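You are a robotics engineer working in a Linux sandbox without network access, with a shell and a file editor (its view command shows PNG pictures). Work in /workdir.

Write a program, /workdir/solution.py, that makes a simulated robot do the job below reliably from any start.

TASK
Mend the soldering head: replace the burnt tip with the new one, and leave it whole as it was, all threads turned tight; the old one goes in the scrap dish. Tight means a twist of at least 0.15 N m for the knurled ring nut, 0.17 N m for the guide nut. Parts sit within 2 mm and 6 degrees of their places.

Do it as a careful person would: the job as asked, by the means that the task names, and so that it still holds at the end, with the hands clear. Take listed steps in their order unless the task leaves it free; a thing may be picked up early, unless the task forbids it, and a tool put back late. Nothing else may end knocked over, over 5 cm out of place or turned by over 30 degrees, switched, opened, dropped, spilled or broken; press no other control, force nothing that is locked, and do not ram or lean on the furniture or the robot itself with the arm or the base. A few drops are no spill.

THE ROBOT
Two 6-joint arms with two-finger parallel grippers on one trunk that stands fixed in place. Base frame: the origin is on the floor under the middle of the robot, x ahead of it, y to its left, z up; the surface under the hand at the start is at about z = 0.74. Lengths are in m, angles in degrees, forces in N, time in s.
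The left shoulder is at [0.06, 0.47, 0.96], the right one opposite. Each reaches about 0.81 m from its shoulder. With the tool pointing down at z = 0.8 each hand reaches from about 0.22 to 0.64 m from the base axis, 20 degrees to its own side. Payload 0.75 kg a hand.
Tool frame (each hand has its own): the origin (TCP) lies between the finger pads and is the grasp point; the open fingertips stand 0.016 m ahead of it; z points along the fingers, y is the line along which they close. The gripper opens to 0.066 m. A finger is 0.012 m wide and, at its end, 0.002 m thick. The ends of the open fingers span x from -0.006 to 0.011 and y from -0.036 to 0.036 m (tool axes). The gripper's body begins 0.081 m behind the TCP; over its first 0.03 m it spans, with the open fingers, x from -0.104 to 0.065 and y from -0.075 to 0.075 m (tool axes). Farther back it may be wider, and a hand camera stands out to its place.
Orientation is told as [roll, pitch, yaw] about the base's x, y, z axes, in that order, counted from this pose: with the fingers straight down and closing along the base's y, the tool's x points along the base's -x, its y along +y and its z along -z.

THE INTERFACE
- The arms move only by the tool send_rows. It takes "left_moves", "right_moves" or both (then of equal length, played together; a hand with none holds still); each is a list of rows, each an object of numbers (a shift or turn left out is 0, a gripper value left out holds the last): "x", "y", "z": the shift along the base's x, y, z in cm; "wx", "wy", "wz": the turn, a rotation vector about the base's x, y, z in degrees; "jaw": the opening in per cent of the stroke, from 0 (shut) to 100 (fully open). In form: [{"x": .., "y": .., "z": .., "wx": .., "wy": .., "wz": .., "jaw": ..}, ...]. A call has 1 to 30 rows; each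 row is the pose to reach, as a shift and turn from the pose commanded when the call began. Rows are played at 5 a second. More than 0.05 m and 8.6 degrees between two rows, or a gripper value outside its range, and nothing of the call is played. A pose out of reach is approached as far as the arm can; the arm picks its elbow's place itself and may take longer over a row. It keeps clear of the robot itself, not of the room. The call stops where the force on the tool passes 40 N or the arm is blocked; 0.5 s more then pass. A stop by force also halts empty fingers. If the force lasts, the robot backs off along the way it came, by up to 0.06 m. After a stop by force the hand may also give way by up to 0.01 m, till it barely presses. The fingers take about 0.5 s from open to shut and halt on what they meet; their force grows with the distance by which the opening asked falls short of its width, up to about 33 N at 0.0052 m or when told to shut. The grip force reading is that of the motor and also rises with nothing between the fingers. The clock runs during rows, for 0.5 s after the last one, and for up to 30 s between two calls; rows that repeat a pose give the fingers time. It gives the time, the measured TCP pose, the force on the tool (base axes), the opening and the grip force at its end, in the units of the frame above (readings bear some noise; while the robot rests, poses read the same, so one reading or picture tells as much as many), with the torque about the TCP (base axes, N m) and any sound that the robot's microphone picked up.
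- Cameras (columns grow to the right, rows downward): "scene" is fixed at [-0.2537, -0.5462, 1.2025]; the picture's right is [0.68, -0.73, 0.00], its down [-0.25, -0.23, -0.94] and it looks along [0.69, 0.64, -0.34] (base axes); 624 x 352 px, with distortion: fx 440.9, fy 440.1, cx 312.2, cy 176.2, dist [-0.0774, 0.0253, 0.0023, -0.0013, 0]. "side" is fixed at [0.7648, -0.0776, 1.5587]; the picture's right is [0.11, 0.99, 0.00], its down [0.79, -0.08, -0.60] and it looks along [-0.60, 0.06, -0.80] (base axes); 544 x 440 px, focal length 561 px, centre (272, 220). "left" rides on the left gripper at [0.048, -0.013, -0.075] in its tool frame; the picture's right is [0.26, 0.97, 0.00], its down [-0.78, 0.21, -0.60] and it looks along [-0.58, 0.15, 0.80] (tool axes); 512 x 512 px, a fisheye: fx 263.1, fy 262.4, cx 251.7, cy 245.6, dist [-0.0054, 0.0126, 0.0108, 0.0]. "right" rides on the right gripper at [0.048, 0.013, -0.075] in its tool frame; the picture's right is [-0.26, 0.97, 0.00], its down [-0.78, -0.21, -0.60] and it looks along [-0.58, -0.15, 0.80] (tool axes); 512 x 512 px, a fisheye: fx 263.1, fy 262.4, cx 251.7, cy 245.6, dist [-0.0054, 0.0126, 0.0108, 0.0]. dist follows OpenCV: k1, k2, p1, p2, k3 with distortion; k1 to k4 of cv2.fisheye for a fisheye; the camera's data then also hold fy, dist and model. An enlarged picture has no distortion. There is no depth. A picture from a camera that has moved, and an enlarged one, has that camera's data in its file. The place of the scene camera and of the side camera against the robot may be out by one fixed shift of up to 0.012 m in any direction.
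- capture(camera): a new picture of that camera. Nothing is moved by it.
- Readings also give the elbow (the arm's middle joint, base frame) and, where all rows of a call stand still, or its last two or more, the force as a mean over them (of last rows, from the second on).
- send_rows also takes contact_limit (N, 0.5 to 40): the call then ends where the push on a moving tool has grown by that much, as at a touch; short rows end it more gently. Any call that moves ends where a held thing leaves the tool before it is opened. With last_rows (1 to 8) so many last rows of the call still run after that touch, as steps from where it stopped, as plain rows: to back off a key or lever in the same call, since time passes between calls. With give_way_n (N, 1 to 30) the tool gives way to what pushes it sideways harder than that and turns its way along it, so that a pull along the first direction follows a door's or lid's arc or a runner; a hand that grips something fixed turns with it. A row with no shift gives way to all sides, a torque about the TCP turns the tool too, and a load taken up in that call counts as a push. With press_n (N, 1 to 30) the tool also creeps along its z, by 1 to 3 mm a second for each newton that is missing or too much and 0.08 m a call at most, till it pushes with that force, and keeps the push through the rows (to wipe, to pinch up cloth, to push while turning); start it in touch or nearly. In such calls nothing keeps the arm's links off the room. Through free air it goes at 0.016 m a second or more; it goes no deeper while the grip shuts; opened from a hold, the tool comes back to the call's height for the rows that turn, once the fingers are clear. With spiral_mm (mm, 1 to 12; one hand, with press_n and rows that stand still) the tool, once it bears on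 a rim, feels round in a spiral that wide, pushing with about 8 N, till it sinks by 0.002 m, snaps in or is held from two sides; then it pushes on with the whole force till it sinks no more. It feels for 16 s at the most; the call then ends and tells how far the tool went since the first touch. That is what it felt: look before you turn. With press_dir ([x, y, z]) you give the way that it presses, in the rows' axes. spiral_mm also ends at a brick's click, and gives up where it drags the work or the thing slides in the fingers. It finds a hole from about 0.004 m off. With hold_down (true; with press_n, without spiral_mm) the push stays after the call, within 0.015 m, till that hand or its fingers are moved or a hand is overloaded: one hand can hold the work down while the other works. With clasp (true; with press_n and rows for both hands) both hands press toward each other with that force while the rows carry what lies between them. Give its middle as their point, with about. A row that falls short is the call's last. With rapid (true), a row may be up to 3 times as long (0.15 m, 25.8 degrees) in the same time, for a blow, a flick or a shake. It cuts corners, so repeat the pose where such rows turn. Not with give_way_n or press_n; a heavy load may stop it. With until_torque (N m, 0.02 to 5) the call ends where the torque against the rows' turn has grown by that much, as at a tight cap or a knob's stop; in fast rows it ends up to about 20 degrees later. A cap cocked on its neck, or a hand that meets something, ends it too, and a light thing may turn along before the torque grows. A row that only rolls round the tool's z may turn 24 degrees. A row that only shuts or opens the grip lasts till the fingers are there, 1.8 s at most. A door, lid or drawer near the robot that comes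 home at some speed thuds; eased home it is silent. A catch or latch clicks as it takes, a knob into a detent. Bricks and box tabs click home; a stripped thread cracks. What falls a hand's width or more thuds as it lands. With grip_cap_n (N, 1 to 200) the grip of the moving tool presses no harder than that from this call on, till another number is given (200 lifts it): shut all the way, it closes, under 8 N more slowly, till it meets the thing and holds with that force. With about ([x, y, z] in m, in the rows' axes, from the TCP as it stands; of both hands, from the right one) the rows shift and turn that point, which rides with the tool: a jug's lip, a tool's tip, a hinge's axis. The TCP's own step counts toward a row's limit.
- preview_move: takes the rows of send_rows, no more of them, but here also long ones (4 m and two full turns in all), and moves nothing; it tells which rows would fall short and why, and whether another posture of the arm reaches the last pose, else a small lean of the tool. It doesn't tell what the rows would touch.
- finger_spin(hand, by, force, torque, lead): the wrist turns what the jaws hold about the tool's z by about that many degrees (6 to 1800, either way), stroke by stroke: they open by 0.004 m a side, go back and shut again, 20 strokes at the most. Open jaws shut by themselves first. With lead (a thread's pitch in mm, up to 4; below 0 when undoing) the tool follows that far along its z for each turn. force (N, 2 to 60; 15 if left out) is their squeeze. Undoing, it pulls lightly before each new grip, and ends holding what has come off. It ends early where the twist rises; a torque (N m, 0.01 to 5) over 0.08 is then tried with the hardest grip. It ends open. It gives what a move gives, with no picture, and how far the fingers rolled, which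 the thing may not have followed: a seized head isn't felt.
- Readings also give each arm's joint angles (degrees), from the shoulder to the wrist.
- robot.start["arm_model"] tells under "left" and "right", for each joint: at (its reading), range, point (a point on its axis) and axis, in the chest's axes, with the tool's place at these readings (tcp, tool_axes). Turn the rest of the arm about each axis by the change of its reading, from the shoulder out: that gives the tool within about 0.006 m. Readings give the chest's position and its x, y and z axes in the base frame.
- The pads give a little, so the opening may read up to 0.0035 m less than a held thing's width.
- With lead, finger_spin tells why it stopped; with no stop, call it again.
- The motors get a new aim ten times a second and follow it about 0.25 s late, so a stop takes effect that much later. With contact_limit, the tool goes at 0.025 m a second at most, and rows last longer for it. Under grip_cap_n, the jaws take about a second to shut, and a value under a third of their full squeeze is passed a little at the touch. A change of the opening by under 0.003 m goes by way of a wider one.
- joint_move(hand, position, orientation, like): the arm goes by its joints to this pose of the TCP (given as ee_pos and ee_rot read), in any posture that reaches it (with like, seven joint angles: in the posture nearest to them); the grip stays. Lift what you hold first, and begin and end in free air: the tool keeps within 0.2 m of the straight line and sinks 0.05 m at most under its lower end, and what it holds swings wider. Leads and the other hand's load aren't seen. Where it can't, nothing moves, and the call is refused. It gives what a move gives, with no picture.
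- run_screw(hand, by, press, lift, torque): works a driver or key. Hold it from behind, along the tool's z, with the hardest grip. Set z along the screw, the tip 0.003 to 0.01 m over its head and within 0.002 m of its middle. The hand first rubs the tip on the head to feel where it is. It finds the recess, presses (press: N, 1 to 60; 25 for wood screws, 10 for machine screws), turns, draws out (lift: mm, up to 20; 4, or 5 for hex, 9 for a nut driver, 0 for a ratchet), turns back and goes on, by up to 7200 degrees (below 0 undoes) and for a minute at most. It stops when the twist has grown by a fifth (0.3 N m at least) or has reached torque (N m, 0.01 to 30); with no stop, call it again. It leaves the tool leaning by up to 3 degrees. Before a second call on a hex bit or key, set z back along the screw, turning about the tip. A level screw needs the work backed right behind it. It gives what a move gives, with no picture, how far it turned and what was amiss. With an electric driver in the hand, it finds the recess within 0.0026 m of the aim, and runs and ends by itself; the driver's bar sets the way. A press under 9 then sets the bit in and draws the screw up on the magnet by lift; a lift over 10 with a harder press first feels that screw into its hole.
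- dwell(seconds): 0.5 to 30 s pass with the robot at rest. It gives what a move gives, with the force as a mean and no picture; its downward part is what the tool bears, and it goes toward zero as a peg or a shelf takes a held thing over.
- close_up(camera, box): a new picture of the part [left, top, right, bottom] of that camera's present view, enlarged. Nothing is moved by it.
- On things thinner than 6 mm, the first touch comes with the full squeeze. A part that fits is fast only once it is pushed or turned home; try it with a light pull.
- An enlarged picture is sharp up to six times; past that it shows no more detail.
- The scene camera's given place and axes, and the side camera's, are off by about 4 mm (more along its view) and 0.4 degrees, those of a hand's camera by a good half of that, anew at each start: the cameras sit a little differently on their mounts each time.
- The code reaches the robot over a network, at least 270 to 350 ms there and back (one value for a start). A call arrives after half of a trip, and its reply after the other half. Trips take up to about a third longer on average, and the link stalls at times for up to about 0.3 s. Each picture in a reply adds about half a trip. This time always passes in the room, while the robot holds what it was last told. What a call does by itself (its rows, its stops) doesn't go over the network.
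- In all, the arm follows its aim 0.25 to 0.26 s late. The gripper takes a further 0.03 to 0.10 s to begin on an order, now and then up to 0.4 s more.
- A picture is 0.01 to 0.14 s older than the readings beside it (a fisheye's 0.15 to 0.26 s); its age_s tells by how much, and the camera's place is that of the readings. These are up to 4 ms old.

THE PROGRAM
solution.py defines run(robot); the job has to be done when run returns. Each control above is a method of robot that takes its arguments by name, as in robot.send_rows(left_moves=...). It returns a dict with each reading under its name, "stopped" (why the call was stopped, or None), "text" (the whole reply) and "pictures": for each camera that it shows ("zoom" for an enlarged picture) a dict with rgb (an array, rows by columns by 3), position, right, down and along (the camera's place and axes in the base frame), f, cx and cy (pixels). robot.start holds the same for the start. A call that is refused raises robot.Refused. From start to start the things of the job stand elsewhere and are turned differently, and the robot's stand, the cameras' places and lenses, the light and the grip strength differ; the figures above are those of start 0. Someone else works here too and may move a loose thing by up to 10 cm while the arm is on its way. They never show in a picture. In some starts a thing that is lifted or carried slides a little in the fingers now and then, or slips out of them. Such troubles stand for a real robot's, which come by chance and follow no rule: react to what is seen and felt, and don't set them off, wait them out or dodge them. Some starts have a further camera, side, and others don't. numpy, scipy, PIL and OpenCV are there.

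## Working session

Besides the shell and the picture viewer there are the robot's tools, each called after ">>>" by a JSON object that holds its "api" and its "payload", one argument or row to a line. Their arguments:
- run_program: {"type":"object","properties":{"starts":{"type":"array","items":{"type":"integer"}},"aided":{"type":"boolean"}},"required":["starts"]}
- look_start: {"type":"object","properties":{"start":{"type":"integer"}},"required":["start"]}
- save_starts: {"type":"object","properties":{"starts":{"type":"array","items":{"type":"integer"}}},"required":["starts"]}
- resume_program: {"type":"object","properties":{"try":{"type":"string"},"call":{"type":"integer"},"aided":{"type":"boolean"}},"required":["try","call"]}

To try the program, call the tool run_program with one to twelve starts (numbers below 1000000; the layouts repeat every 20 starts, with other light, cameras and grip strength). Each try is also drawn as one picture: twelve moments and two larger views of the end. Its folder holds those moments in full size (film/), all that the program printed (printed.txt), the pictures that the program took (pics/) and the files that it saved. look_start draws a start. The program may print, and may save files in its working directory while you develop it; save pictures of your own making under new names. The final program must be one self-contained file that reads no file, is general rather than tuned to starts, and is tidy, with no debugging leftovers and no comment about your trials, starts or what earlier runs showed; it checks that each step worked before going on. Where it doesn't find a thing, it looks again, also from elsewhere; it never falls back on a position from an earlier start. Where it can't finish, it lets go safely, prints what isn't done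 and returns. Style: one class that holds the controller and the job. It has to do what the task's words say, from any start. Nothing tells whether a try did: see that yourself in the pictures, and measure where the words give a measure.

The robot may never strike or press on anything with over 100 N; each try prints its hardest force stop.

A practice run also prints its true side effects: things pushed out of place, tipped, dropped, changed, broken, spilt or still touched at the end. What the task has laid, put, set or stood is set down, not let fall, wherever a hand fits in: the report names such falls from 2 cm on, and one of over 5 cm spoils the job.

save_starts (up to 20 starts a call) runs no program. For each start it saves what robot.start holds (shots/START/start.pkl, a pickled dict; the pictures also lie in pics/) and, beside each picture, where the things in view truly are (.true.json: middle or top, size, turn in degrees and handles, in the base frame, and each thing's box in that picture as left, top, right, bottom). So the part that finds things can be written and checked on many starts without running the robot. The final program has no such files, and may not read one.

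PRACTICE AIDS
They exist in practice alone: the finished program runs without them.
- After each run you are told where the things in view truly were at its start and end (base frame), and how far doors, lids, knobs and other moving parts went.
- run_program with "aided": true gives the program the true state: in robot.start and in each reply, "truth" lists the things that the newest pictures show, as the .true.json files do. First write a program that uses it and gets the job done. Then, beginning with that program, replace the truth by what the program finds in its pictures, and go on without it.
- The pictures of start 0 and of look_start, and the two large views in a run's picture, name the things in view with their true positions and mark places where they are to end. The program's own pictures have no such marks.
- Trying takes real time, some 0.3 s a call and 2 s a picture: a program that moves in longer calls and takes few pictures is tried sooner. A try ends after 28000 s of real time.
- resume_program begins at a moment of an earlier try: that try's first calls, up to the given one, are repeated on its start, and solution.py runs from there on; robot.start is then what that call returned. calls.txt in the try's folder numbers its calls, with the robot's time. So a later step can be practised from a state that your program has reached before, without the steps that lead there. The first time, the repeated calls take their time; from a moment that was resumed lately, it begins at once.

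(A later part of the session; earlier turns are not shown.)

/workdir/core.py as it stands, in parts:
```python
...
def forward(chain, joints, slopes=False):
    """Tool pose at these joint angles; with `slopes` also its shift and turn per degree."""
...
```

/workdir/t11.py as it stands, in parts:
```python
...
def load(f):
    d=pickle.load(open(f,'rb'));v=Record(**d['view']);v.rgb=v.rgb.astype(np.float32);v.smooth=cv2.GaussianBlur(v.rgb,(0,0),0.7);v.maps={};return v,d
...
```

>>> {"api": "resume_program", "payload": {
  "try": "018_start2",
  "call": 362,
  "aided": true
}}

```text
start 2: the program ran to its end; ended at 984 s after 112 calls; force stops 0; side effects: head burnt is still touched; picture: runs/021_start2/film.png
truly, at the start (base frame, m): new tip middle [0.4, -0.09, 0.778], turned -90.0 degrees; tip sleeve middle [0.35, 0.09, 0.852], turned -90.0 degrees; wire guide middle [0.35, 0.048, 0.878], turned -90.0 degrees; knurled ring nut middle [0.35, 0.09, 0.833], turned -90.0 degrees; guide nut middle [0.35, 0.02, 0.865], turned -90.0 degrees; burnt tip middle [0.35, 0.09, 0.862], turned -90.0 degrees; scrap dish top [0.33, -0.123, 0.752], turned 86.0 degrees; service stand middle [0.35, 0.09, 0.809], turned -90.0 degrees; brown kit board middle [0.35, 0.07, 0.751], turned -90.0 degrees; scrap dish middle [0.33, -0.123, 0.758], turned 86.0 degrees; soldering head leaflet middle [0.613, -0.011, 0.873], turned -93.0 degrees
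truly, at the end (base frame, m): new tip middle [0.4, -0.09, 0.778], turned -90.0 degrees; tip sleeve middle [0.422, 0.255, 0.766], turned -89.0 degrees; wire guide middle [0.354, 0.266, 0.781], turned -91.0 degrees; knurled ring nut middle [0.292, 0.284, 0.759], turned 33.0 degrees; guide nut middle [0.291, 0.235, 0.758], turned -149.0 degrees; burnt tip middle [0.345, 0.087, 0.862], turned -91.0 degrees; scrap dish top [0.33, -0.123, 0.752], turned 87.0 degrees; service stand middle [0.345, 0.087, 0.809], turned -92.0 degrees; brown kit board middle [0.35, 0.07, 0.751], turned -90.0 degrees; scrap dish middle [0.33, -0.123, 0.758], turned 87.0 degrees; soldering head leaflet middle [0.613, -0.011, 0.873], turned -93.0 degrees
4  0.37  0.6   0.38  0.  ] 0.04s
   grip [ 3.09  0.43 43.25] [-0.34 -0.33]
 458 obs rw stand      True ag 0.60 n 426 sur 1.0 [ 0.1  -0.04 -0.09  0.03  0.01 -0.03] 0.06s
 458 obs rw board      True ag 0.67 n 355 sur 1.0 [-0.13 -0.19  0.02 -0.03  0.   -0.  ] 0.05s
 459 obs rz stand      True ag 0.72 n 392 sur 1.5 [-0.2  -0.19  0.24 -0.04  0.01  0.04] 0.06s
 459 obs rz burnt tip  True ag 0.78 n 142 sur 3.3 [-0.07  0.23 -0.    0.65  0.76  0.02] 0.04s
   grip [ 3.24  0.53 43.25] [-0.61 -0.49]
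stand: [ -5.  -3. 809.] yaw -92.0 tilt 0 stand~ [-5.47 -2.88  0.  ] z [0. 0.] yaw -2.4
[  1.6   -0.47 860.44]
  STOP 470 send_rows stopped in row 3 (left hand): it sank and bears again, or is held from two sides; the commanded pose is now the measured one
t: 980.5
left_ee_pos: [0.35, 0.0951, 0.877]
left_ee_rot: [-0.9, 1.1, -2.3]
left_contact_force: [-2.3, 1.7, 0.4]
left_mean force: [1.98, -2.24, 4.81]
left_wrist_torque: [-0.16, -0.08, 0.0]
left_finger_gap: 0.0075
left_gripper_force: 32.8
left_joint angles: [51.7, 29.1, 0.0, 83.8, 1.6, 67.2, 48.7]
left_elbow: [0.183, 0.3153, 1.1929]
right_ee_pos: [0.2186, -0.0254, 0.9017]
right_ee_rot: [-0.1, -59.7, 50.4]
right_contact_force: [-0.9, 0.9, 0.1]
right_mean force: [-0.02, -0.05, -0.09]
right_wrist_torque: [0.0, 0.01, -0.01]
right_finger_gap: 0.066
right_gripper_force: 0.1
right_joint angles: [81.2, 
[  0.66   0.26 832.63] [-2.3  1.7  0.4]
['stopped in row 3 (left hand): it sank and bears again, or is held from two sides; the commanded pose is now the measured one']
 471 obs lw stand      True ag 0.71 n 594 sur 1.0 [-0.21  0.4  -0.1   0.06  0.06  0.03] 0.08s
 471 obs lw board      True ag 0.74 n 490 sur 1.1 [ 0.09  0.04  0.08  0.04 -0.02 -0.05] 0.06s
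 472 obs lz stand      True ag 0.63 n 736 sur 1.2 [-0.08 -0.09 -0.13  0.01  0.05  0.01] 0.09s
 472 obs lz burnt tip  True ag 0.64 n 148 sur 1.5 [ 0.13  0.02  0.06 -0.24 -0.13 -0.  ] 0.04s
   grip [ 3.18  0.5  43.2 ] [-0.71 -0.4 ]
 473 obs rw stand      True ag 0.59 n 406 sur 1.0 [ 0.14  0.02 -0.1   0.03  0.01 -0.03] 0.07s
 473 obs rw board      True ag 0.68 n 356 sur 0.8 [-0.14 -0.15  0.02 -0.01  0.   -0.  ] 0.06s
 474 obs rz stand      True ag 0.70 n 288 sur 1.6 [-0.18 -0.16  0.24 -0.04  0.03  0.01] 0.05s
 474 obs rz burnt tip  True ag 0.69 n 166 sur 1.9 [-0.34 -0.34 -0.28  0.19  0.26  0.01] 0.04s
   grip [ 3.16  0.54 43.36] [-0.8  -0.43]
stand: [ -5.  -3. 809.] yaw -92.0 tilt 0 burnt tip: [ -5.  -3. 862.] yaw -91.0 tilt 2 burnt tip~ [ -5.14  -2.02 862.26] z [-0.79  1.1 ] yaw -1.8
```

```bash
cd /workdir && head -24 runs/021_start2/printed.txt | cut -c1-170
```

```text
 363 obs lw stand      True ag 0.71 n 523 sur 0.7 [0.02 0.36 0.19 0.   0.01 0.23] 0.08s
 363 obs lw board      True ag 0.75 n 533 sur 1.2 [ 0.13  0.2   0.25  0.03 -0.01 -0.  ] 0.08s
 364 obs lz stand      True ag 0.65 n 913 sur 2.4 [-0.01 -0.09  0.21 -0.13  0.03 -0.16] 0.09s
 364 obs lz burnt tip  True ag 0.59 n 129 sur 0.6 [ 0.12 -0.02  0.57 -0.06  0.3  -0.02] 0.12s
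   grip [ 3.24  0.24 42.92] [-0.32 -0.1 ]
 365 obs rw stand      True ag 0.59 n 429 sur 0.8 [ 0.05  0.16  0.05  0.04  0.01 -0.04] 0.07s
 365 obs rw board      True ag 0.68 n 354 sur 1.2 [-0.25 -0.23  0.11 -0.03 -0.01  0.02] 0.06s
 366 obs rz stand      True ag 0.71 n 395 sur 1.8 [-0.31 -0.11  0.35 -0.01 -0.01  0.07] 0.06s
 366 obs rz burnt tip  True ag 0.81 n 119 sur 0.6 [ 0.28  0.25 -0.43  0.04 -0.28 -0.01] 0.08s
   grip [ 3.06  0.27 43.34] [-0.07 -0.14]
off 0 settle True 9 hover [  0.25  -0.11 860.8 ] after [  0.49  -0.42 852.1 ] F [ 1.4 -1.5 -0.7] IN
off 0 settle False 10 hover [  0.76  -0.55 861.15] after [ -0.23   0.24 849.7 ] F [ 2.9 -3.6 -1. ] IN
off 0.5 settle True 1 hover [  0.66   0.3  859.49] after [  0.36  -0.44 853.63] F [ 1.6 -2.1  0.2] IN
off 0.5 settle True 1 hover [  0.51   0.1  860.71] after [  0.46   0.15 851.81] F [-1.9  2.  -1.5] IN
off 1 settle False 10 hover [  1.02  -1.35 861.03] after [  1.19  -1.74 857.34] F [-0.1  0.4  7.2] blocked
off 1 settle False 10 hover [  1.04  -0.9  861.58] after [  0.72  -0.26 851.09] F [-1.7  0.6 -2.1] IN
off 1 settle False 10 hover [ -0.12  -1.04 861.54] after [  0.01   0.24 850.63] F [ 0.7 -0.3 -1.4] IN
off 1.5 settle True 3 hover [ -0.44  -1.68 860.5 ] after [  0.24  -2.03 857.46] F [ 1.7 -0.6  6.8] blocked
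off 1.5 settle True 5 hover [ -1.22  -0.58 860.94] after [ -0.1   -2.17 857.18] F [-0.4 -0.3  3.1] blocked
off 2 settle False 10 hover [  1.67  -1.58 861.61] after [  4.24  -2.45 857.27] F [ 2.7 -2.8  7.7] blocked
 456 obs lw stand      True ag 0.69 n 544 sur 1.8 [-0.08 -0.47  0.04 -0.04  0.01  0.03] 0.08s
 456 obs lw board      True ag 0.75 n 523 sur 1.0 [ 0.02  0.1   0.01  0.05  0.   -0.03] 0.07s
 457 obs lz stand      True ag 0.65 n 897 sur 1.8 [-0.09 -0.23  0.17 -0.09  0.   -0.05] 0.09s
 457 obs lz burnt tip  True ag 0.55 n 136 sur 2.1 [-0.06  0.04  0.37  0.6   0.38  0.  ] 0.04s
```

```bash
cd /workdir && cat > t12.py <<'EOF'
exec(open('/workdir/core.py').read())
import pickle,itertools
np.set_printoptions(linewidth=200,suppress=True,precision=3)
chain,log=pickle.load(open('runs/020_start2/log.pkl','rb'))
sets=[]
for c in range(3):
    l=log[60*c:60*c+60];aim=np.array([e['aim'] for e in l]);raw=np.array([(e['raw'][chain.moving]+e['q'])/2 for e in l])
    _,J=forward(chain,aim[0],True);J=J.copy();J[:3]*=57.3/1000
    sets.append((aim,raw,J))
def backlash_err(cmd,raw):
    out=[]
    for j in range(6):
        d=cmd[:,j]-raw[:,j];lo=np.linspace(d.min(),np.median(d),14)[:,None];hi=np.linspace(np.median(d),d.max(),14)[None,:]
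        q=np.full((14,14),raw[0,j]);e=0
        for k in range(len(d)):
            q=np.clip(q,cmd[k,j]-hi,cmd[k,j]-lo);e=e+(q-raw[k,j])**2
        out.append(math.sqrt(e.min()/len(d)))
    return np.array(out)
def sim(aim,J,tp,tr,w,lam,sub,iters=50,first=False):
    W=np.diag([1,1,1,w,w,w]);Jw=W@J;G=Jw.T@np.linalg.inv(Jw@Jw.T+lam*np.eye(6))@W
    q=np.radians(aim[0]);out=[];prev=q.copy()
    for a in np.radians(aim):
        for t in [prev+(a-prev)*(i+1)/sub for i in range(sub)]:
            for it in range(iters):
                e=J@(t-q)
                if math.sqrt(e[:3]@e[:3])<tp and math.sqrt(e[3:]@e[3:])<tr:break
                q=q+G@e
        prev=a;out.append(np.degrees(q))
    return np.array(out)
if __name__=='__main__':
    print('exact',[backlash_err(a,r) for a,r,J in sets])
    res=[]
    for tp,tr,w,lam,sub in itertools.product((.5e-3,1e-3,1.5e-3,2e-3),(.003,.005,.01,.02),(.1,.3,1),(1e-4,1e-3,2.5e-3,1e-2),(1,2)):
        e=np.array([backlash_err(sim(a,J,tp,tr,w,lam,sub),r) for a,r,J in sets]);res.append((np.sqrt((e**2).mean()),tp,tr,w,lam,sub,e.mean(0)))
    res.sort(key=lambda r:r[0])
    for r in res[:12]:print(r)
EOF
time OMP_NUM_THREADS=1 python t12.py
```

```text
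exact [array([0.072, 0.196, 0.227, 0.116, 0.163, 0.164]), array([0.075, 0.211, 0.258, 0.137, 0.188, 0.143]), array([0.131, 0.126, 0.145, 0.124, 0.154, 0.215])]
(np.float64(0.16050490145582025), 0.002, 0.005, 1, 0.0025, 2, array([0.094, 0.164, 0.194, 0.132, 0.169, 0.172]))
(np.float64(0.1606226283225148), 0.002, 0.005, 1, 0.001, 2, array([0.094, 0.165, 0.195, 0.132, 0.168, 0.172]))
(np.float64(0.1606755927716811), 0.002, 0.005, 0.3, 0.0001, 2, array([0.094, 0.165, 0.196, 0.132, 0.168, 0.171]))
(np.float64(0.16070230244770473), 0.002, 0.005, 1, 0.0001, 2, array([0.094, 0.165, 0.196, 0.132, 0.168, 0.171]))
(np.float64(0.16091976876058184), 0.001, 0.005, 1, 0.01, 2, array([0.091, 0.167, 0.196, 0.126, 0.17 , 0.169]))
(np.float64(0.16136854457892025), 0.001, 0.005, 0.3, 0.01, 2, array([0.091, 0.166, 0.196, 0.127, 0.173, 0.167]))
(np.float64(0.16150703959544097), 0.001, 0.003, 1, 0.01, 2, array([0.09 , 0.17 , 0.198, 0.125, 0.171, 0.173]))
(np.float64(0.16161179600360764), 0.0015, 0.005, 1, 0.0025, 2, array([0.096, 0.168, 0.197, 0.13 , 0.168, 0.172]))
(np.float64(0.1619869699270267), 0.0015, 0.003, 0.1, 0.0025, 2, array([0.089, 0.165, 0.203, 0.124, 0.174, 0.17 ]))
(np.float64(0.1620107000243509), 0.0005, 0.005, 0.1, 0.0025, 2, array([0.09 , 0.17 , 0.201, 0.126, 0.172, 0.168]))
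(np.float64(0.16208732877192206), 0.0005, 0.003, 0.1, 0.0025, 2, array([0.089, 0.171, 0.202, 0.126, 0.171, 0.168]))
(np.float64(0.16211429637588698), 0.0005, 0.005, 0.3, 0.01, 2, array([0.091, 0.17 , 0.2  , 0.125, 0.17 , 0.171]))
real	0m4.824s
user	0m4.666s
sys	0m0.061s
```

```bash
cd /workdir && head -15 runs/016_start2/printed.txt; cat > t13.py <<'EOF'
exec(open('/workdir/t12.py').read().split("if __name__")[0])
np.set_printoptions(precision=2,formatter={'float':lambda x:'%6.2f'%x})
aim,raw,J=sets[0]
for k in range(1,40):
    print(k,aim[k]-aim[k-1],raw[k]-raw[k-1],aim[k]-raw[k],np.r_[np.linalg.norm(J[:3]@np.radians(aim[k]-aim[k-1]))*1000,np.linalg.norm(J[3:]@(aim[k]-aim[k-1]))],np.array(log[k]['F']))
EOF
OMP_NUM_THREADS=1 python t13.py
```

```text
rows
0.00 [ 0.01 -0.01  0.03  0.   -0.01  0.01] [ 56.5  39.4   0.   54.7   1.9  88.4 -72.4] 1.2
0.15 [ 0.01  0.01 -0.01  0.    0.01  0.01] [ 56.5  39.4   0.   54.7   1.9  88.4 -72.4] 1.0
0.30 [ 0.04  0.    0.33 -0.03 -0.11  0.03] [ 56.5  39.4   0.   55.1   1.9  88.2 -72.4] 1.2
0.45 [ 0.04 -0.03  0.39 -0.03 -0.14  0.04] [ 56.5  39.4   0.   55.1   1.9  88.2 -72.4] 1.1
0.60 [ 0.05 -0.05  0.42 -0.03 -0.15  0.05] [ 56.5  39.4   0.   55.2   1.9  88.2 -72.4] 1.2
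0.75 [ 0.05 -0.09  0.49 -0.03 -0.18  0.05] [ 56.5  39.4   0.   55.2   1.9  88.2 -72.4] 1.2
0.90 [ 0.   -0.15  1.11  0.02 -0.24 -0.02] [ 56.5  39.4   0.   55.7   1.9  88.2 -72.4] 1.1
0.75 [ 0.01 -0.17  1.11  0.02 -0.21 -0.01] [ 56.5  39.4   0.   55.7   1.9  88.3 -72.4] 1.1
0.60 [ 0.07 -0.19  0.49 -0.03  0.24  0.07] [ 56.5  39.4   0.   55.    1.9  88.7 -72.3] 1.1
0.45 [ 0.07 -0.19  0.47 -0.03  0.25  0.07] [ 56.5  39.3   0.   55.    1.9  88.7 -72.3] 1.2
0.30 [ 0.05 -0.14  0.83 -0.   -0.38  0.03] [ 56.5  39.3   0.   55.5   1.9  88.  -72.3] 1.2
0.15 [ 0.06 -0.12  0.78 -0.   -0.35  0.04] [ 56.5  39.3   0.   55.5   1.9  88.  -72.3] 1.1
0.00 [ 0.04 -0.05  0.24  0.07 -0.32  0.03] [ 56.5  39.3   0.   55.1   1.9  88.  -72.3] 1.1
joint
1 [  0.18   0.28   0.24   0.28   0.19   0.32] [ -0.00  -0.04   0.21   0.30   0.01   0.04] [  0.12  -0.80  -0.43   0.05   0.18   0.07] [  4.55   0.79] [  2.70  -3.00   1.70]
2 [  0.16   0.27   0.22   0.21   0.17   0.22] [  0.00   0.01   0.26   0.26   0.30  -0.01] [  0.28  -0.54  -0.47   0.01   0.06   0.30] [  4.14   0.71] [ -1.10   0.50  -0.20]
3 [  0.11   0.24   0.19   0.10   0.13   0.05] [  0.18  -0.00   0.31  -0.02   0.01   0.27] [  0.21  -0.30  -0.59   0.13   0.18   0.08] [  3.40   0.58] [ -1.60   1.70  -0.90]
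4 [  0.05   0.20   0.14  -0.03   0.08  -0.14] [  0.00   0.29  -0.00   0.27   0.21  -0.26] [  0.26  -0.38  -0.44  -0.18   0.05   0.20] [  2.54   0.46] [ -2.00   1.70  -0.10]
5 [ -0.02   0.16   0.08  -0.16   0.02  -0.28] [  0.01   0.16   0.01  -0.21   0.09  -0.19] [  0.23  -0.39  -0.38  -0.13  -0.03   0.10] [  1.91   0.40] [ -2.20   3.00  -1.00]
6 [ -0.08   0.10   0.02  -0.25  -0.05  -0.34] [ -0.00   0.04  -0.02   0.00   0.05  -0.10] [  0.15  -0.32  -0.34  -0.39  -0.13  -0.13] [  1.85   0.37] [  0.50  -1.00   1.40]
7 [ -0.14   0.05  -0.05  -0.29  -0.11  -0.28] [  0.01   0.23  -0.00  -0.54  -0.03  -0.37] [ -0.00  -0.50  -0.39  -0.13  -0.21  -0.04] [  2.21   0.35] [ -4.40   5.00  -1.50]
8 [ -0.17  -0.02  -0.11  -0.25  -0.16  -0.14] [ -0.02   0.17  -0.28  -0.40  -0.13  -0.06] [ -0.15  -0.69  -0.22   0.02  -0.24  -0.12] [  2.59   0.38] [ -1.60   1.10   0.30]
9 [ -0.18  -0.08  -0.17  -0.16  -0.19   0.05] [ -0.29   0.02  -0.04  -0.01   0.02  -0.19] [ -0.04  -0.78  -0.35  -0.14  -0.45   0.11] [  2.85   0.51] [ -3.40   4.20  -1.40]
10 [ -0.17  -0.13  -0.21  -0.03  -0.20   0.22] [ -0.12  -0.01   0.01  -0.00  -0.30   0.08] [ -0.10  -0.91  -0.57  -0.17  -0.35   0.25] [  3.02   0.66] [ -0.80   1.70  -0.40]
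11 [ -0.14  -0.18  -0.24   0.10  -0.19   0.32] [  0.01   0.02  -0.10   0.02  -0.48   0.66] [ -0.24  -1.11  -0.71  -0.09  -0.06  -0.09] [  3.19   0.77] [  0.50  -1.00  -0.50]
12 [ -0.08  -0.22  -0.25   0.21  -0.16   0.32] [ -0.07  -0.02   0.02   0.03  -0.15   0.13] [ -0.25  -1.31  -0.97   0.09  -0.06   0.10] [  3.42   0.78] [  0.80  -2.40  -0.90]
13 [ -0.02  -0.26  -0.24   0.28  -0.11   0.22] [ -0.09  -0.06  -0.09   0.20  -0.01   0.11] [ -0.18  -1.51  -1.11   0.17  -0.16   0.22] [  3.64   0.70] [  0.30  -1.20  -2.50]
14 [  0.05  -0.27  -0.21   0.28  -0.05   0.05] [ -0.02  -0.02  -0.56   0.20   0.02   0.34] [ -0.11  -1.77  -0.76   0.25  -0.22  -0.07] [  3.75   0.60] [  2.10  -2.00  -1.40]
15 [  0.11  -0.28  -0.17   0.21   0.02  -0.14] [ -0.02  -0.04  -0.46   0.31   0.11  -0.02] [  0.01  -2.01  -0.47   0.15  -0.31  -0.19] [  3.65   0.54] [  0.80  -1.10  -3.00]
16 [  0.16  -0.27  -0.11   0.10   0.08  -0.28] [  0.00  -0.41   0.00   0.22  -0.18  -0.40] [  0.17  -1.88  -0.59   0.04  -0.06  -0.08] [  3.31   0.55] [  4.00  -5.50  -1.10]
17 [  0.18  -0.26  -0.05  -0.03   0.13  -0.34] [  0.21  -0.08  -0.13  -0.01   0.10  -0.39] [  0.14  -2.05  -0.50   0.02  -0.02  -0.03] [  2.78   0.56] [  0.20  -0.80  -2.50]
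18 [  0.18  -0.22   0.02  -0.16   0.17  -0.28] [  0.20  -0.17   0.04  -0.00   0.01   0.00] [  0.12  -2.11  -0.53  -0.14   0.15  -0.32] [  2.15   0.51] [  2.60  -2.50  -1.40]
19 [  0.16  -0.18   0.08  -0.25   0.19  -0.14] [  0.17  -0.15  -0.06  -0.29   0.34  -0.11] [  0.11  -2.14  -0.39  -0.11  -0.00  -0.34] [  1.59   0.42] [  2.60  -3.60  -2.70]
20 [  0.11  -0.13   0.14  -0.29   0.19   0.05] [  0.04  -0.28  -0.06  -0.30   0.18  -0.20] [  0.18  -1.99  -0.19  -0.10   0.02  -0.09] [  1.35   0.36] [  4.30  -5.30  -1.30]
21 [  0.05  -0.08   0.19  -0.25   0.17   0.22] [ -0.01  -0.43   0.65   0.00  -0.05  -0.01] [  0.24  -1.64  -0.65  -0.36   0.24   0.14] [  1.50   0.42] [  5.80  -7.10   1.60]
22 [ -0.02  -0.02   0.22  -0.16   0.13   0.32] [  0.06  -0.04  -0.06  -0.41   0.23   0.12] [  0.16  -1.61  -0.37  -0.11   0.15   0.34] [  1.84   0.51] [  2.80  -4.40  -0.60]
23 [ -0.08   0.05   0.24  -0.03   0.08   0.32] [  0.01  -0.12   0.75  -0.01  -0.08   0.45] [  0.07  -1.44  -0.88  -0.13   0.31   0.21] [  2.16   0.55] [  3.20  -4.20  -1.50]
24 [ -0.14   0.10   0.24   0.10   0.02   0.22] [  0.00  -0.01  -0.00   0.01   0.01   0.35] [ -0.07  -1.33  -0.63  -0.04   0.32   0.08] [  2.42   0.53] [  4.00  -3.90  -0.40]
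25 [ -0.17   0.16   0.22   0.21  -0.05   0.05] [ -0.10  -0.10   0.06   0.08  -0.06   0.05] [ -0.14  -1.07  -0.47   0.09   0.33   0.09] [  2.61   0.46] [  1.80  -3.30  -0.10]
26 [ -0.18   0.20   0.19   0.28  -0.11  -0.14] [ -0.29   0.01   0.09   0.33   0.05  -0.00] [ -0.03  -0.88  -0.37   0.04   0.17  -0.05] [  2.72   0.40] [  0.70  -0.70   0.30]
27 [ -0.17   0.24   0.14   0.28  -0.16  -0.28] [ -0.00   0.01   0.28   0.30  -0.00  -0.06] [ -0.20  -0.65  -0.50   0.02   0.02  -0.27] [  2.75   0.37] [  1.80  -3.30   1.70]
28 [ -0.14   0.27   0.08   0.21  -0.19  -0.34] [ -0.06  -0.01   0.22   0.04  -0.34  -0.07] [ -0.27  -0.38  -0.64   0.19   0.17  -0.54] [  2.69   0.32] [  0.80  -1.30   1.40]
29 [ -0.08   0.28   0.02   0.10  -0.20  -0.28] [ -0.10   0.20  -0.01  -0.01  -0.01  -0.60] [ -0.26  -0.30  -0.62   0.30  -0.01  -0.23] [  2.55   0.24] [ -3.10   2.80  -0.50]
30 [ -0.02   0.28  -0.05  -0.03  -0.19  -0.14] [ -0.00   0.17  -0.04   0.00  -0.01  -0.01] [ -0.27  -0.19  -0.63   0.26  -0.19  -0.36] [  2.31   0.13] [ -3.00   3.50  -0.50]
31 [  0.05   0.27  -0.11  -0.16  -0.16   0.05] [ -0.02   0.28  -0.01  -0.00  -0.27  -0.07] [ -0.20  -0.20  -0.73   0.09  -0.08  -0.24] [  1.99   0.16] [ -1.50   2.70   1.30]
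32 [  0.11   0.24  -0.17  -0.25  -0.11   0.22] [ -0.03   0.32  -0.00  -0.08  -0.10  -0.03] [ -0.07  -0.28  -0.89  -0.08  -0.08   0.01] [  1.62   0.28] [ -2.90   4.10  -0.60]
33 [  0.16   0.20  -0.21  -0.29  -0.05   0.32] [  0.01   0.31  -0.14   0.00  -0.06   0.01] [  0.08  -0.39  -0.97  -0.37  -0.08   0.33] [  1.27   0.33] [ -4.20   5.50  -0.20]
34 [  0.18   0.16  -0.24  -0.25   0.02   0.32] [  0.11   0.20  -0.11  -0.41  -0.16   0.17] [  0.15  -0.43  -1.10  -0.21   0.10   0.48] [  1.10   0.29] [ -3.90   5.10  -1.50]
35 [  0.18   0.10  -0.25  -0.16   0.08   0.22] [  0.21   0.01  -0.22  -0.31   0.01   0.82] [  0.13  -0.34  -1.12  -0.06   0.17  -0.12] [  1.22   0.18] [ -4.80   4.30  -1.00]
36 [  0.16   0.05  -0.24  -0.03   0.13   0.05] [  0.17   0.15  -0.52  -0.06   0.08   0.08] [  0.11  -0.44  -0.84  -0.04   0.23  -0.15] [  1.51   0.13] [ -4.40   5.70  -1.60]
37 [  0.11  -0.02  -0.21   0.10   0.17  -0.14] [  0.20   0.12  -0.41  -0.00   0.29   0.00] [  0.02  -0.58  -0.64   0.07   0.11  -0.29] [  1.78   0.28] [ -2.00   4.10  -1.40]
38 [  0.05  -0.08  -0.17   0.21   0.19  -0.28] [  0.00  -0.01   0.02   0.03  -0.10  -0.30] [  0.07  -0.64  -0.83   0.25   0.40  -0.28] [  1.92   0.40] [ -0.10   0.30   0.50]
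39 [ -0.02  -0.13  -0.11   0.28   0.19  -0.34] [ -0.01   0.05  -0.17   0.37   0.32  -0.52] [  0.06  -0.82  -0.77   0.16   0.28  -0.10] [  1.93   0.42] [ -1.10  -0.20   0.40]
```

```bash
cd /workdir; ls; wc -l src/*.py dev.py; cat src/geom.py src/vision.py
```

```text
__pycache__
build.py
bundle.py
bundle2.pkl
bundle2.py
core.py
dev.py
devlib.py
exp1.py
exp10.py
exp11.py
exp2.py
exp3.py
exp4.py
exp5.py
exp6.py
exp7.py
exp8.py
exp9.py
fingG.pkl
kitmodel.py
mont.py
par004.pkl
pics
poses004.pkl
runs
shots
solution.py
src
src_old
start0
t1.py
t10.py
t11.py
t12.py
t13.py
t2.py
t3.py
t4.py
t5.py
t6.py
t7.py
t8.py
t9.py
tri.py
true006.pkl
v
   14 src/consts.py
  265 src/ctrl.py
  200 src/geom.py
    8 src/job.py
   41 src/kin.py
   59 src/kit.py
  168 src/vision.py
   83 dev.py
  838 total
import math
from types import SimpleNamespace as Record

import cv2
import numpy as np
from scipy.linalg import block_diag
from scipy.spatial.transform import Rotation

# Lengths are in mm, angles in degrees unless named otherwise; a pose is a 4 x 4 matrix.
EX, EY, EZ = np.eye(3)


# ---------------------------------------------------------------- poses

def unit(v):
    return v / np.maximum(np.linalg.norm(v, axis=-1, keepdims=True), 1e-12)


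def pose(place=(0, 0, 0), turn=(0, 0, 0)):
    """Pose from a position and a rotation vector (or matrix)."""
    m = np.eye(4)
    turn = np.array(turn, float)
    m[:3, :3] = turn if turn.ndim == 2 else cv2.Rodrigues(np.radians(turn))[0]
    m[:3, 3] = place
    return m


def inverse(m):
    return pose(-m[:3, :3].T @ m[:3, 3], m[:3, :3].T)


def apply(m, points):
    return np.asarray(points, float) @ m[:3, :3].T + m[:3, 3]


def turn_of(m):
    return Rotation.from_matrix(m[:3, :3]).as_rotvec(degrees=True)


def about(point, turn, shift=(0, 0, 0)):
    """Turn about a point, then shift."""
    m = pose(turn=turn)
    m[:3, 3] = np.add(point, shift) - m[:3, :3] @ np.asarray(point, float)
    return m


def difference(a, b):
    """Shift and turn that lead from pose a to pose b."""
    return np.r_[b[:3, 3] - a[:3, 3], turn_of(b @ inverse(a))]


def offset(a, b, pivot):
    """Shift of the pivot and turn that lead from pose a to pose b, in a's own axes."""
    step = inverse(a) @ b
    return np.r_[apply(step, pivot) - pivot, turn_of(step)]


def adjoint(m):
    """Turns a small shift and turn, told in the axes of a pose, into those of its parent."""
    axes = m[:3, :3]
    return np.block([[axes, np.radians(np.cross(m[:3, 3], axes.T).T)], [np.zeros((3, 3)), axes]])


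def stepped(place, steps, pivot):
    """Copies of a pose, each shifted and turned about the pivot by one of the steps (own axes)."""
    moves = np.tile(np.eye(4), (len(steps), 1, 1))
    moves[:, :3, :3] = Rotation.from_rotvec(steps[:, 3:], degrees=True).as_matrix()
    moves[:, :3, 3] = pivot + steps[:, :3] - moves[:, :3, :3] @ pivot
    return place @ moves


def between(a, b, share):
    way = difference(a, b) * share
    return about(a[:3, 3], way[3:], way[:3]) @ a


def swing(a, b):
    """Shortest turn that takes direction a to direction b."""
    axis = np.cross(unit(a), unit(b))
    return unit(axis) * math.degrees(math.atan2(np.linalg.norm(axis), unit(a) @ unit(b)))


def lean_of(m):
    """Angle between the z axis of a pose and the vertical line."""
    return math.degrees(math.acos(min(1.0, abs(m[2, 2]))))


def heading_of(m):
    """Bearing of the x axis of a pose."""
    return math.degrees(math.atan2(m[1, 0], m[0, 0]))


def wrap(angle):
    return (angle + 180.0) % 360.0 - 180.0


# ---------------------------------------------------------------- solids and their outlines

def box(x, y, z, bevel=0.0, top=None, creases=True):
    """Block with the given spans; `top` gives other x and y spans for its upper face."""
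    spans = np.array([(x, y), top or (x, y)], float) + [bevel, -bevel]
    heights = (z[0] + bevel, z[1] - bevel)
    corners = np.array([[[(spans[k, 0, i], spans[k, 1, j], heights[k]) for k in (0, 1)]
                         for j in (0, 1)] for i in (0, 1)])
    faces = np.array([np.take(corners, side, axis).reshape(4, 3) for axis in range(3) for side in (0, 1)])
    normals = unit(np.cross(faces[:, 3] - faces[:, 0], faces[:, 2] - faces[:, 1]))
    normals *= np.sign(((faces[:, 0] - corners.mean((0, 1, 2))) * normals).sum(1))[:, None]
    edges, sides = [], []
    for axis in range(3):
        first, second = (k for k in range(3) if k != axis)
        for a in (0, 1):
            for b in (0, 1):
                edges.append(np.moveaxis(corners, axis, 2)[a, b])
                sides.append((2 * first + a, 2 * second + b))
    return Record(kind="box", frame=np.eye(4), normals=normals, levels=(faces[:, 0] * normals).sum(1),
                  edges=np.array(edges), sides=np.array(sides), bevel=bevel,
                  creases=creases and not bevel)


def lathe(profile, rims=(), at=(0, 0, 0), axis=EZ):
    """Turned solid: profile and rims are (radius, height) pairs; rims are its visible circles."""
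    return Record(kind="lathe", frame=pose(at, swing(EZ, np.array(axis, float))),
                  profile=np.array(profile, float).reshape(-1, 2), rims=rims)


def rod(a, b, radius):
    span = np.subtract(b, a)
    return lathe([(radius, 0), (radius, np.linalg.norm(span))], at=a, axis=span)


def box_lines(solid, eye):
    """Edges of a block that face the eye; of a rounded one only its contour."""
    facing = (solid.normals @ eye > solid.levels)[solid.sides].sum(1)
    shown = (facing == 1) | ((facing == 2) & solid.creases)
    edges = solid.edges[shown]
    out = unit(np.cross(edges[:, 1] - edges[:, 0], eye - edges[:, 0]))
    out *= np.sign((out * solid.normals[solid.sides[shown]].sum(1)).sum(1))[:, None]
    return list(edges + solid.bevel * out[:, None])


def lathe_lines(solid, eye):
    """Contour lines and rim circles of a turned solid."""
    lines = []
    reach, bearing = math.hypot(eye[0], eye[1]), math.atan2(eye[1], eye[0])
    for (r0, z0), (r1, z1) in zip(solid.profile, solid.profile[1:]):
        if z1 - z0 < 0.7:
            continue
        cosine = (r0 + (r1 - r0) * (eye[2] - z0) / (z1 - z0)) / max(reach, 1e-6)
        if abs(cosine) < 1:
            for side in (-1, 1):
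                angle = bearing + side * math.acos(cosine)
                c, s = math.cos(angle), math.sin(angle)
                lines.append([[r0 * c, r0 * s, z0], [r1 * c, r1 * s, z1]])
    for radius, z in solid.rims:
        angle = np.linspace(0, 2 * np.pi, 49 if radius > 4 else 25)
        radius = radius * 3 / (2 + math.cos(angle[1] / 2))
        ring = np.c_[radius * np.cos(angle), radius * np.sin(angle), np.full(len(angle), z)]
        lines.extend(np.stack([ring[:-1], ring[1:]], axis=1))
    return lines


def lines_of(solids, eye):
    """Line pieces (n x 2 x 3) that the solids show to the eye, and the solid of each."""
    lines, owner = [], []
    for index, solid in enumerate(solids):
        seen_from = apply(inverse(solid.frame), eye)
        own = (box_lines if solid.kind == "box" else lathe_lines)(solid, seen_from)
        if own:
            lines.append(apply(solid.frame, own))
            owner += [index] * len(own)
    return np.concatenate(lines), np.array(owner)


def hidden(points, eye, solids, inset=0.12):
    """Which points have a solid between themselves and the eye."""
    blocked = np.zeros(len(points), bool)
    for solid in solids:
        back = inverse(solid.frame)
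        start = apply(back, points)
        ray = apply(back, eye) - start
        ray[np.abs(ray) < 1e-9] = 1e-9
        if solid.kind == "box":
            rate = ray @ solid.normals.T + 1e-9
            t = (solid.levels + 0.55 * solid.bevel - inset - start @ solid.normals.T) / rate
            blocked |= np.where(rate < 0, t, 0).max(1).clip(0) < np.where(rate > 0, t, 1).min(1)
            continue
        for (r0, z0), (r1, z1) in zip(solid.profile, solid.profile[1:]):
            if z1 - z0 <= 2 * inset:
                continue
            t0, t1 = (z0 + inset - start[:, 2]) / ray[:, 2], (z1 - inset - start[:, 2]) / ray[:, 2]
            enter, leave = np.maximum(np.minimum(t0, t1), 0), np.minimum(np.maximum(t0, t1), 1)
            slope = (r1 - r0) / (z1 - z0)
            radius, growth = r0 - inset + slope * (start[:, 2] - z0), slope * ray[:, 2]
            a = (ray[:, :2] ** 2).sum(1) - growth ** 2
            b = (ray[:, :2] * start[:, :2]).sum(1) - radius * growth
            c = (start[:, :2] ** 2).sum(1) - radius ** 2
            nearest = np.clip(-b / np.where(np.abs(a) < 1e-9, 1e-9, a), enter, leave)
            for t in (enter, nearest, leave):
                blocked |= (enter < leave) & (a * t * t + 2 * b * t + c < 0)
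    return blocked


# ---------------------------------------------------------------- pictures

def view_of(picture):
    """A picture with its lens; points are given to it in the camera's own axes."""
    rgb = np.asarray(picture["rgb"], np.float32)
    axes = np.array([picture["right"], picture["down"], picture["along"]], float).T
    told = pose(np.array(picture["position"]) * 1000, Rotation.from_matrix(axes).as_matrix())
    return Record(rgb=rgb, smooth=cv2.GaussianBlur(rgb, (0, 0), 0.7), told=told, maps={},
                  grain=0.7 if picture.get("model") else 1.0,
                  size=np.array(rgb.shape[1::-1]), model=picture.get("model"), dist=picture.get("dist"),
                  focal=np.array([picture["f"], picture.get("fy", picture["f"])]),
                  centre=np.array([picture["cx"], picture["cy"]]) - 0.5)


def project(view, points):
    """Pixels of points in camera axes; what lies behind the lens goes far outside."""
    points = np.asarray(points, float)
    flat, depth = points[..., :2], points[..., 2:]
    k = view.dist
    if view.model == "fisheye":
        radius = np.maximum(np.linalg.norm(flat, axis=-1, keepdims=True), 1e-9)
        angle = np.arctan2(radius, depth)
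        a2 = angle * angle
        plane = flat / radius * angle * (1 + a2 * (k[0] + a2 * (k[1] + a2 * (k[2] + a2 * k[3]))))
    else:
        plane = flat / np.maximum(depth, 1e-3)
        if view.model == "radial":
            u, v = plane[..., :1], plane[..., 1:]
            r2 = np.minimum(u * u + v * v, 1.5)
            plane = plane * (1 + r2 * (k[0] + r2 * (k[1] + r2 * k[4]))) + np.concatenate(
                [2 * k[2] * u * v + k[3] * (r2 + 2 * u * u), k[2] * (r2 + 2 * v * v) + 2 * k[3] * u * v], -1)
    return np.clip(plane * view.focal + view.centre, -1e4, 1e4)


def in_picture(view, pixels, margin=3):
    """Which pixels lie in the usable part of a picture."""
    good = ((pixels > margin) & (pixels < view.size - 1 - margin)).all(-1)
    if view.model == "fisheye":
        good &= np.linalg.norm(pixels - view.centre, axis=-1) < 1.02 * view.focal[0]
    return good


def outline(view, place, solids, others=(), spacing=4.0):
    """Visible edge points of solids whose frame has the pose `place` in camera axes.

    `others` are (pose, solids) pairs of things that may stand in front of them.
    """
    eye = inverse(place)[:3, 3]
    lines, owner = lines_of(solids, eye)
    span = lines[:, 1] - lines[:, 0]
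    near = unit(lines - eye)
    seen = np.linalg.norm(near[:, 1] - near[:, 0], axis=1) * view.focal[0] / spacing
    marks = np.r_[0, np.cumsum(np.minimum(seen, 300))]
    steps = np.arange(0.5, marks[-1])
    line = np.searchsorted(marks, steps) - 1
    share = (steps - marks[line]) / (marks[line + 1] - marks[line])
    points = lines[line, 0] + span[line] * share[:, None]
    pixels = project(view, apply(place, points))
    keep = np.flatnonzero(in_picture(view, pixels))
    keep = keep[~hidden(points[keep], eye, solids)]
    for other_place, other in others:
        into = inverse(other_place)
        keep = keep[~hidden(apply(into @ place, points[keep]), into[:3, 3], other)]
    points, pixels, line = points[keep], pixels[keep], line[keep]
    tangents = unit(span[line])
    along = unit(project(view, apply(place, points + 0.1 * tangents)) - pixels)
    return Record(points=points, tangents=tangents, pixels=pixels, normals=along[:, ::-1] * [1, -1],
                  owner=owner[line])


def find_edges(view, edge, reach, count=4):
    """For each outline point, the offsets and strengths of the best picture edges across it."""
    offsets = np.arange(-reach - 1.0, reach + 1.01, 0.5)
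    across = edge.pixels[:, None] + offsets[None, :, None] * edge.normals[:, None]
    along = (edge.normals[:, ::-1] * [1, -1])[:, None]
    colours = sum(cv2.remap(view.smooth, (across + side * along).astype(np.float32), None, cv2.INTER_CUBIC,
                            borderMode=cv2.BORDER_REPLICATE) for side in (-1.3, 0, 1.3)) / 3
    slope = np.linalg.norm(colours[:, 2:] - colours[:, :-2], axis=2) / math.sqrt(3)
    before, middle, after = slope[:, :-2], slope[:, 1:-1], slope[:, 2:]
    peaks = np.where((middle >= before) & (middle > after) & in_picture(view, across[:, 2:-2], 1), middle, 0)
    fine = offsets[2:-2] + 0.25 * (after - before) / np.maximum(2 * middle - before - after, 1e-3)
    best = np.argsort(-peaks, axis=1)[:, :count]
    return np.take_along_axis(fine, best, 1), np.take_along_axis(peaks, best, 1)


def match(misses, strengths, blur):
    """Expected miss and trust of each outline point, given the picture edges near it."""
    vote = np.minimum(np.maximum(strengths - 1.5, 0), 14) * np.exp(-0.5 * (misses / blur) ** 2)
    total = vote.sum(1)
    return (vote * misses).sum(1) / np.maximum(total, 1e-9), total / (total + 3.0)


def fit_pose(view, start, expected, doubt, body, others, blurs):
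    """Pose in camera axes, near `start`, at which a body's outline lies on the picture's edges.

    `doubt` is the covariance of the body's shift and turn, in its own axes, around `expected`.
    """
    place, stiffness = start, np.linalg.inv(doubt)
    nudges = np.r_[np.zeros((1, 6)), np.eye(6) * 0.01]
    for blur in blurs:
        edge = outline(view, place, body.solids, others, max(3.0, 1.5 * blur))
        if len(edge.points) < 8:
            return Record(place=place, agreement=0.0, points=len(edge.points), doubt=doubt)
        offsets, strengths = find_edges(view, edge, math.ceil(2.5 * blur))
        for _ in range(4):
            moved = np.array([((project(view, apply(near, edge.points)) - edge.pixels) * edge.normals).sum(1)
                              for near in stepped(place, nudges, body.middle)])
            slopes = (moved[1:] - moved[0]).T / 0.01
            miss, trust = match(offsets - moved[0][:, None], strengths, blur)
            weighted = slopes.T * trust / (4 * blur ** 2)
            information = stiffness + weighted @ slopes
            step = np.linalg.solve(information, weighted @ miss - stiffness @ offset(expected, place, body.middle))
            place = place @ about(body.middle, step[3:], step[:3])
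    return Record(place=place, agreement=np.mean(trust * (np.abs(miss) < 1.2 * blur)), points=len(miss),
                  doubt=np.linalg.inv(information))


def edge_maps(view, blur):
    """For eight directions, how much edge of that direction lies near each pixel."""
    if not view.maps:
        dx = cv2.Sobel(view.smooth, cv2.CV_32F, 1, 0) / 8
        dy = cv2.Sobel(view.smooth, cv2.CV_32F, 0, 1) / 8
        xx, yy, xy = (dx * dx).mean(2), (dy * dy).mean(2), (dx * dy).mean(2)
        strength = np.clip((np.sqrt(xx + yy) - 2.0) / 5.0, 0, 1)
        doubled = np.arctan2(2 * xy, xx - yy)
        fits = (np.maximum(np.cos(doubled - np.float32(k * np.pi / 4)), 0) for k in range(8))
        view.maps[0] = [strength * (fit * fit * fit - 0.21) for fit in fits]
    if blur not in view.maps:
        view.maps[blur] = np.array([cv2.GaussianBlur(sharp, (0, 0), blur) for sharp in view.maps[0]])
    return view.maps[blur]


def edge_scores(view, blur, places, edge):
    """How well edge points agree with the picture for each of many poses in camera axes."""
    maps, scores = edge_maps(view, blur), []
    for chunk in np.array_split(places, 1 + len(places) * len(edge.points) // 100000):
        turns = chunk[:, :3, :3].transpose(0, 2, 1)
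        spots = edge.points @ turns + chunk[:, None, :3, 3]
        pixels = project(view, spots)
        along = project(view, spots + edge.tangents @ turns) - pixels
        direction = np.rint(np.arctan2(-along[..., 0], along[..., 1]) * 8 / np.pi).astype(int) % 8
        at = np.rint(np.clip(pixels, 0, view.size - 1)).astype(int)
        scores.append((maps[direction, at[..., 1], at[..., 0]] * in_picture(view, pixels)).sum(1))
    return np.concatenate(scores)


def track(view, expected, doubt, body, others):
    """Finds a body near its expected pose: by trying poses within the doubt, then by fitting."""
    edge = outline(view, expected, body.solids, others, 6)
    if len(edge.points) < 6:
        return Record(place=expected, agreement=0.0, points=0, doubt=doubt)
    few = slice(None, None, 1 + len(edge.points) // 120)
    edge = Record(**{name: values[few] for name, values in vars(edge).items()})
    root = np.linalg.cholesky(doubt).T
    shifts = [project(view, apply(near, edge.points)) - edge.pixels for near in stepped(expected, root, body.middle)]
    spread = math.sqrt(np.square((shifts * edge.normals).sum(2)).sum(0).mean())
    random, best, scale = np.random.default_rng(0), np.zeros((1, 6)), 1.3
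    while spread * scale > 2.5:
        count = 2500 if spread * scale > 8 else 600
        tried = np.r_[best, best[random.integers(len(best), size=count)] + scale * random.normal(size=(count, 6))]
        blur = 5 if spread * scale > 16 else 3 if spread * scale > 6 else 2
        scores = edge_scores(view, blur, stepped(expected, tried @ root, body.middle), edge)
        scores -= 0.01 * scores.max() * np.square(tried).sum(1)
        best, scale = tried[np.argsort(-scores)[:8]], scale * 0.35
    start = stepped(expected, best[:1] @ root, body.middle)[0]
    return fit_pose(view, start, expected, doubt, body, others, (2.5, 1.5, 1.0, view.grain, view.grain))
```

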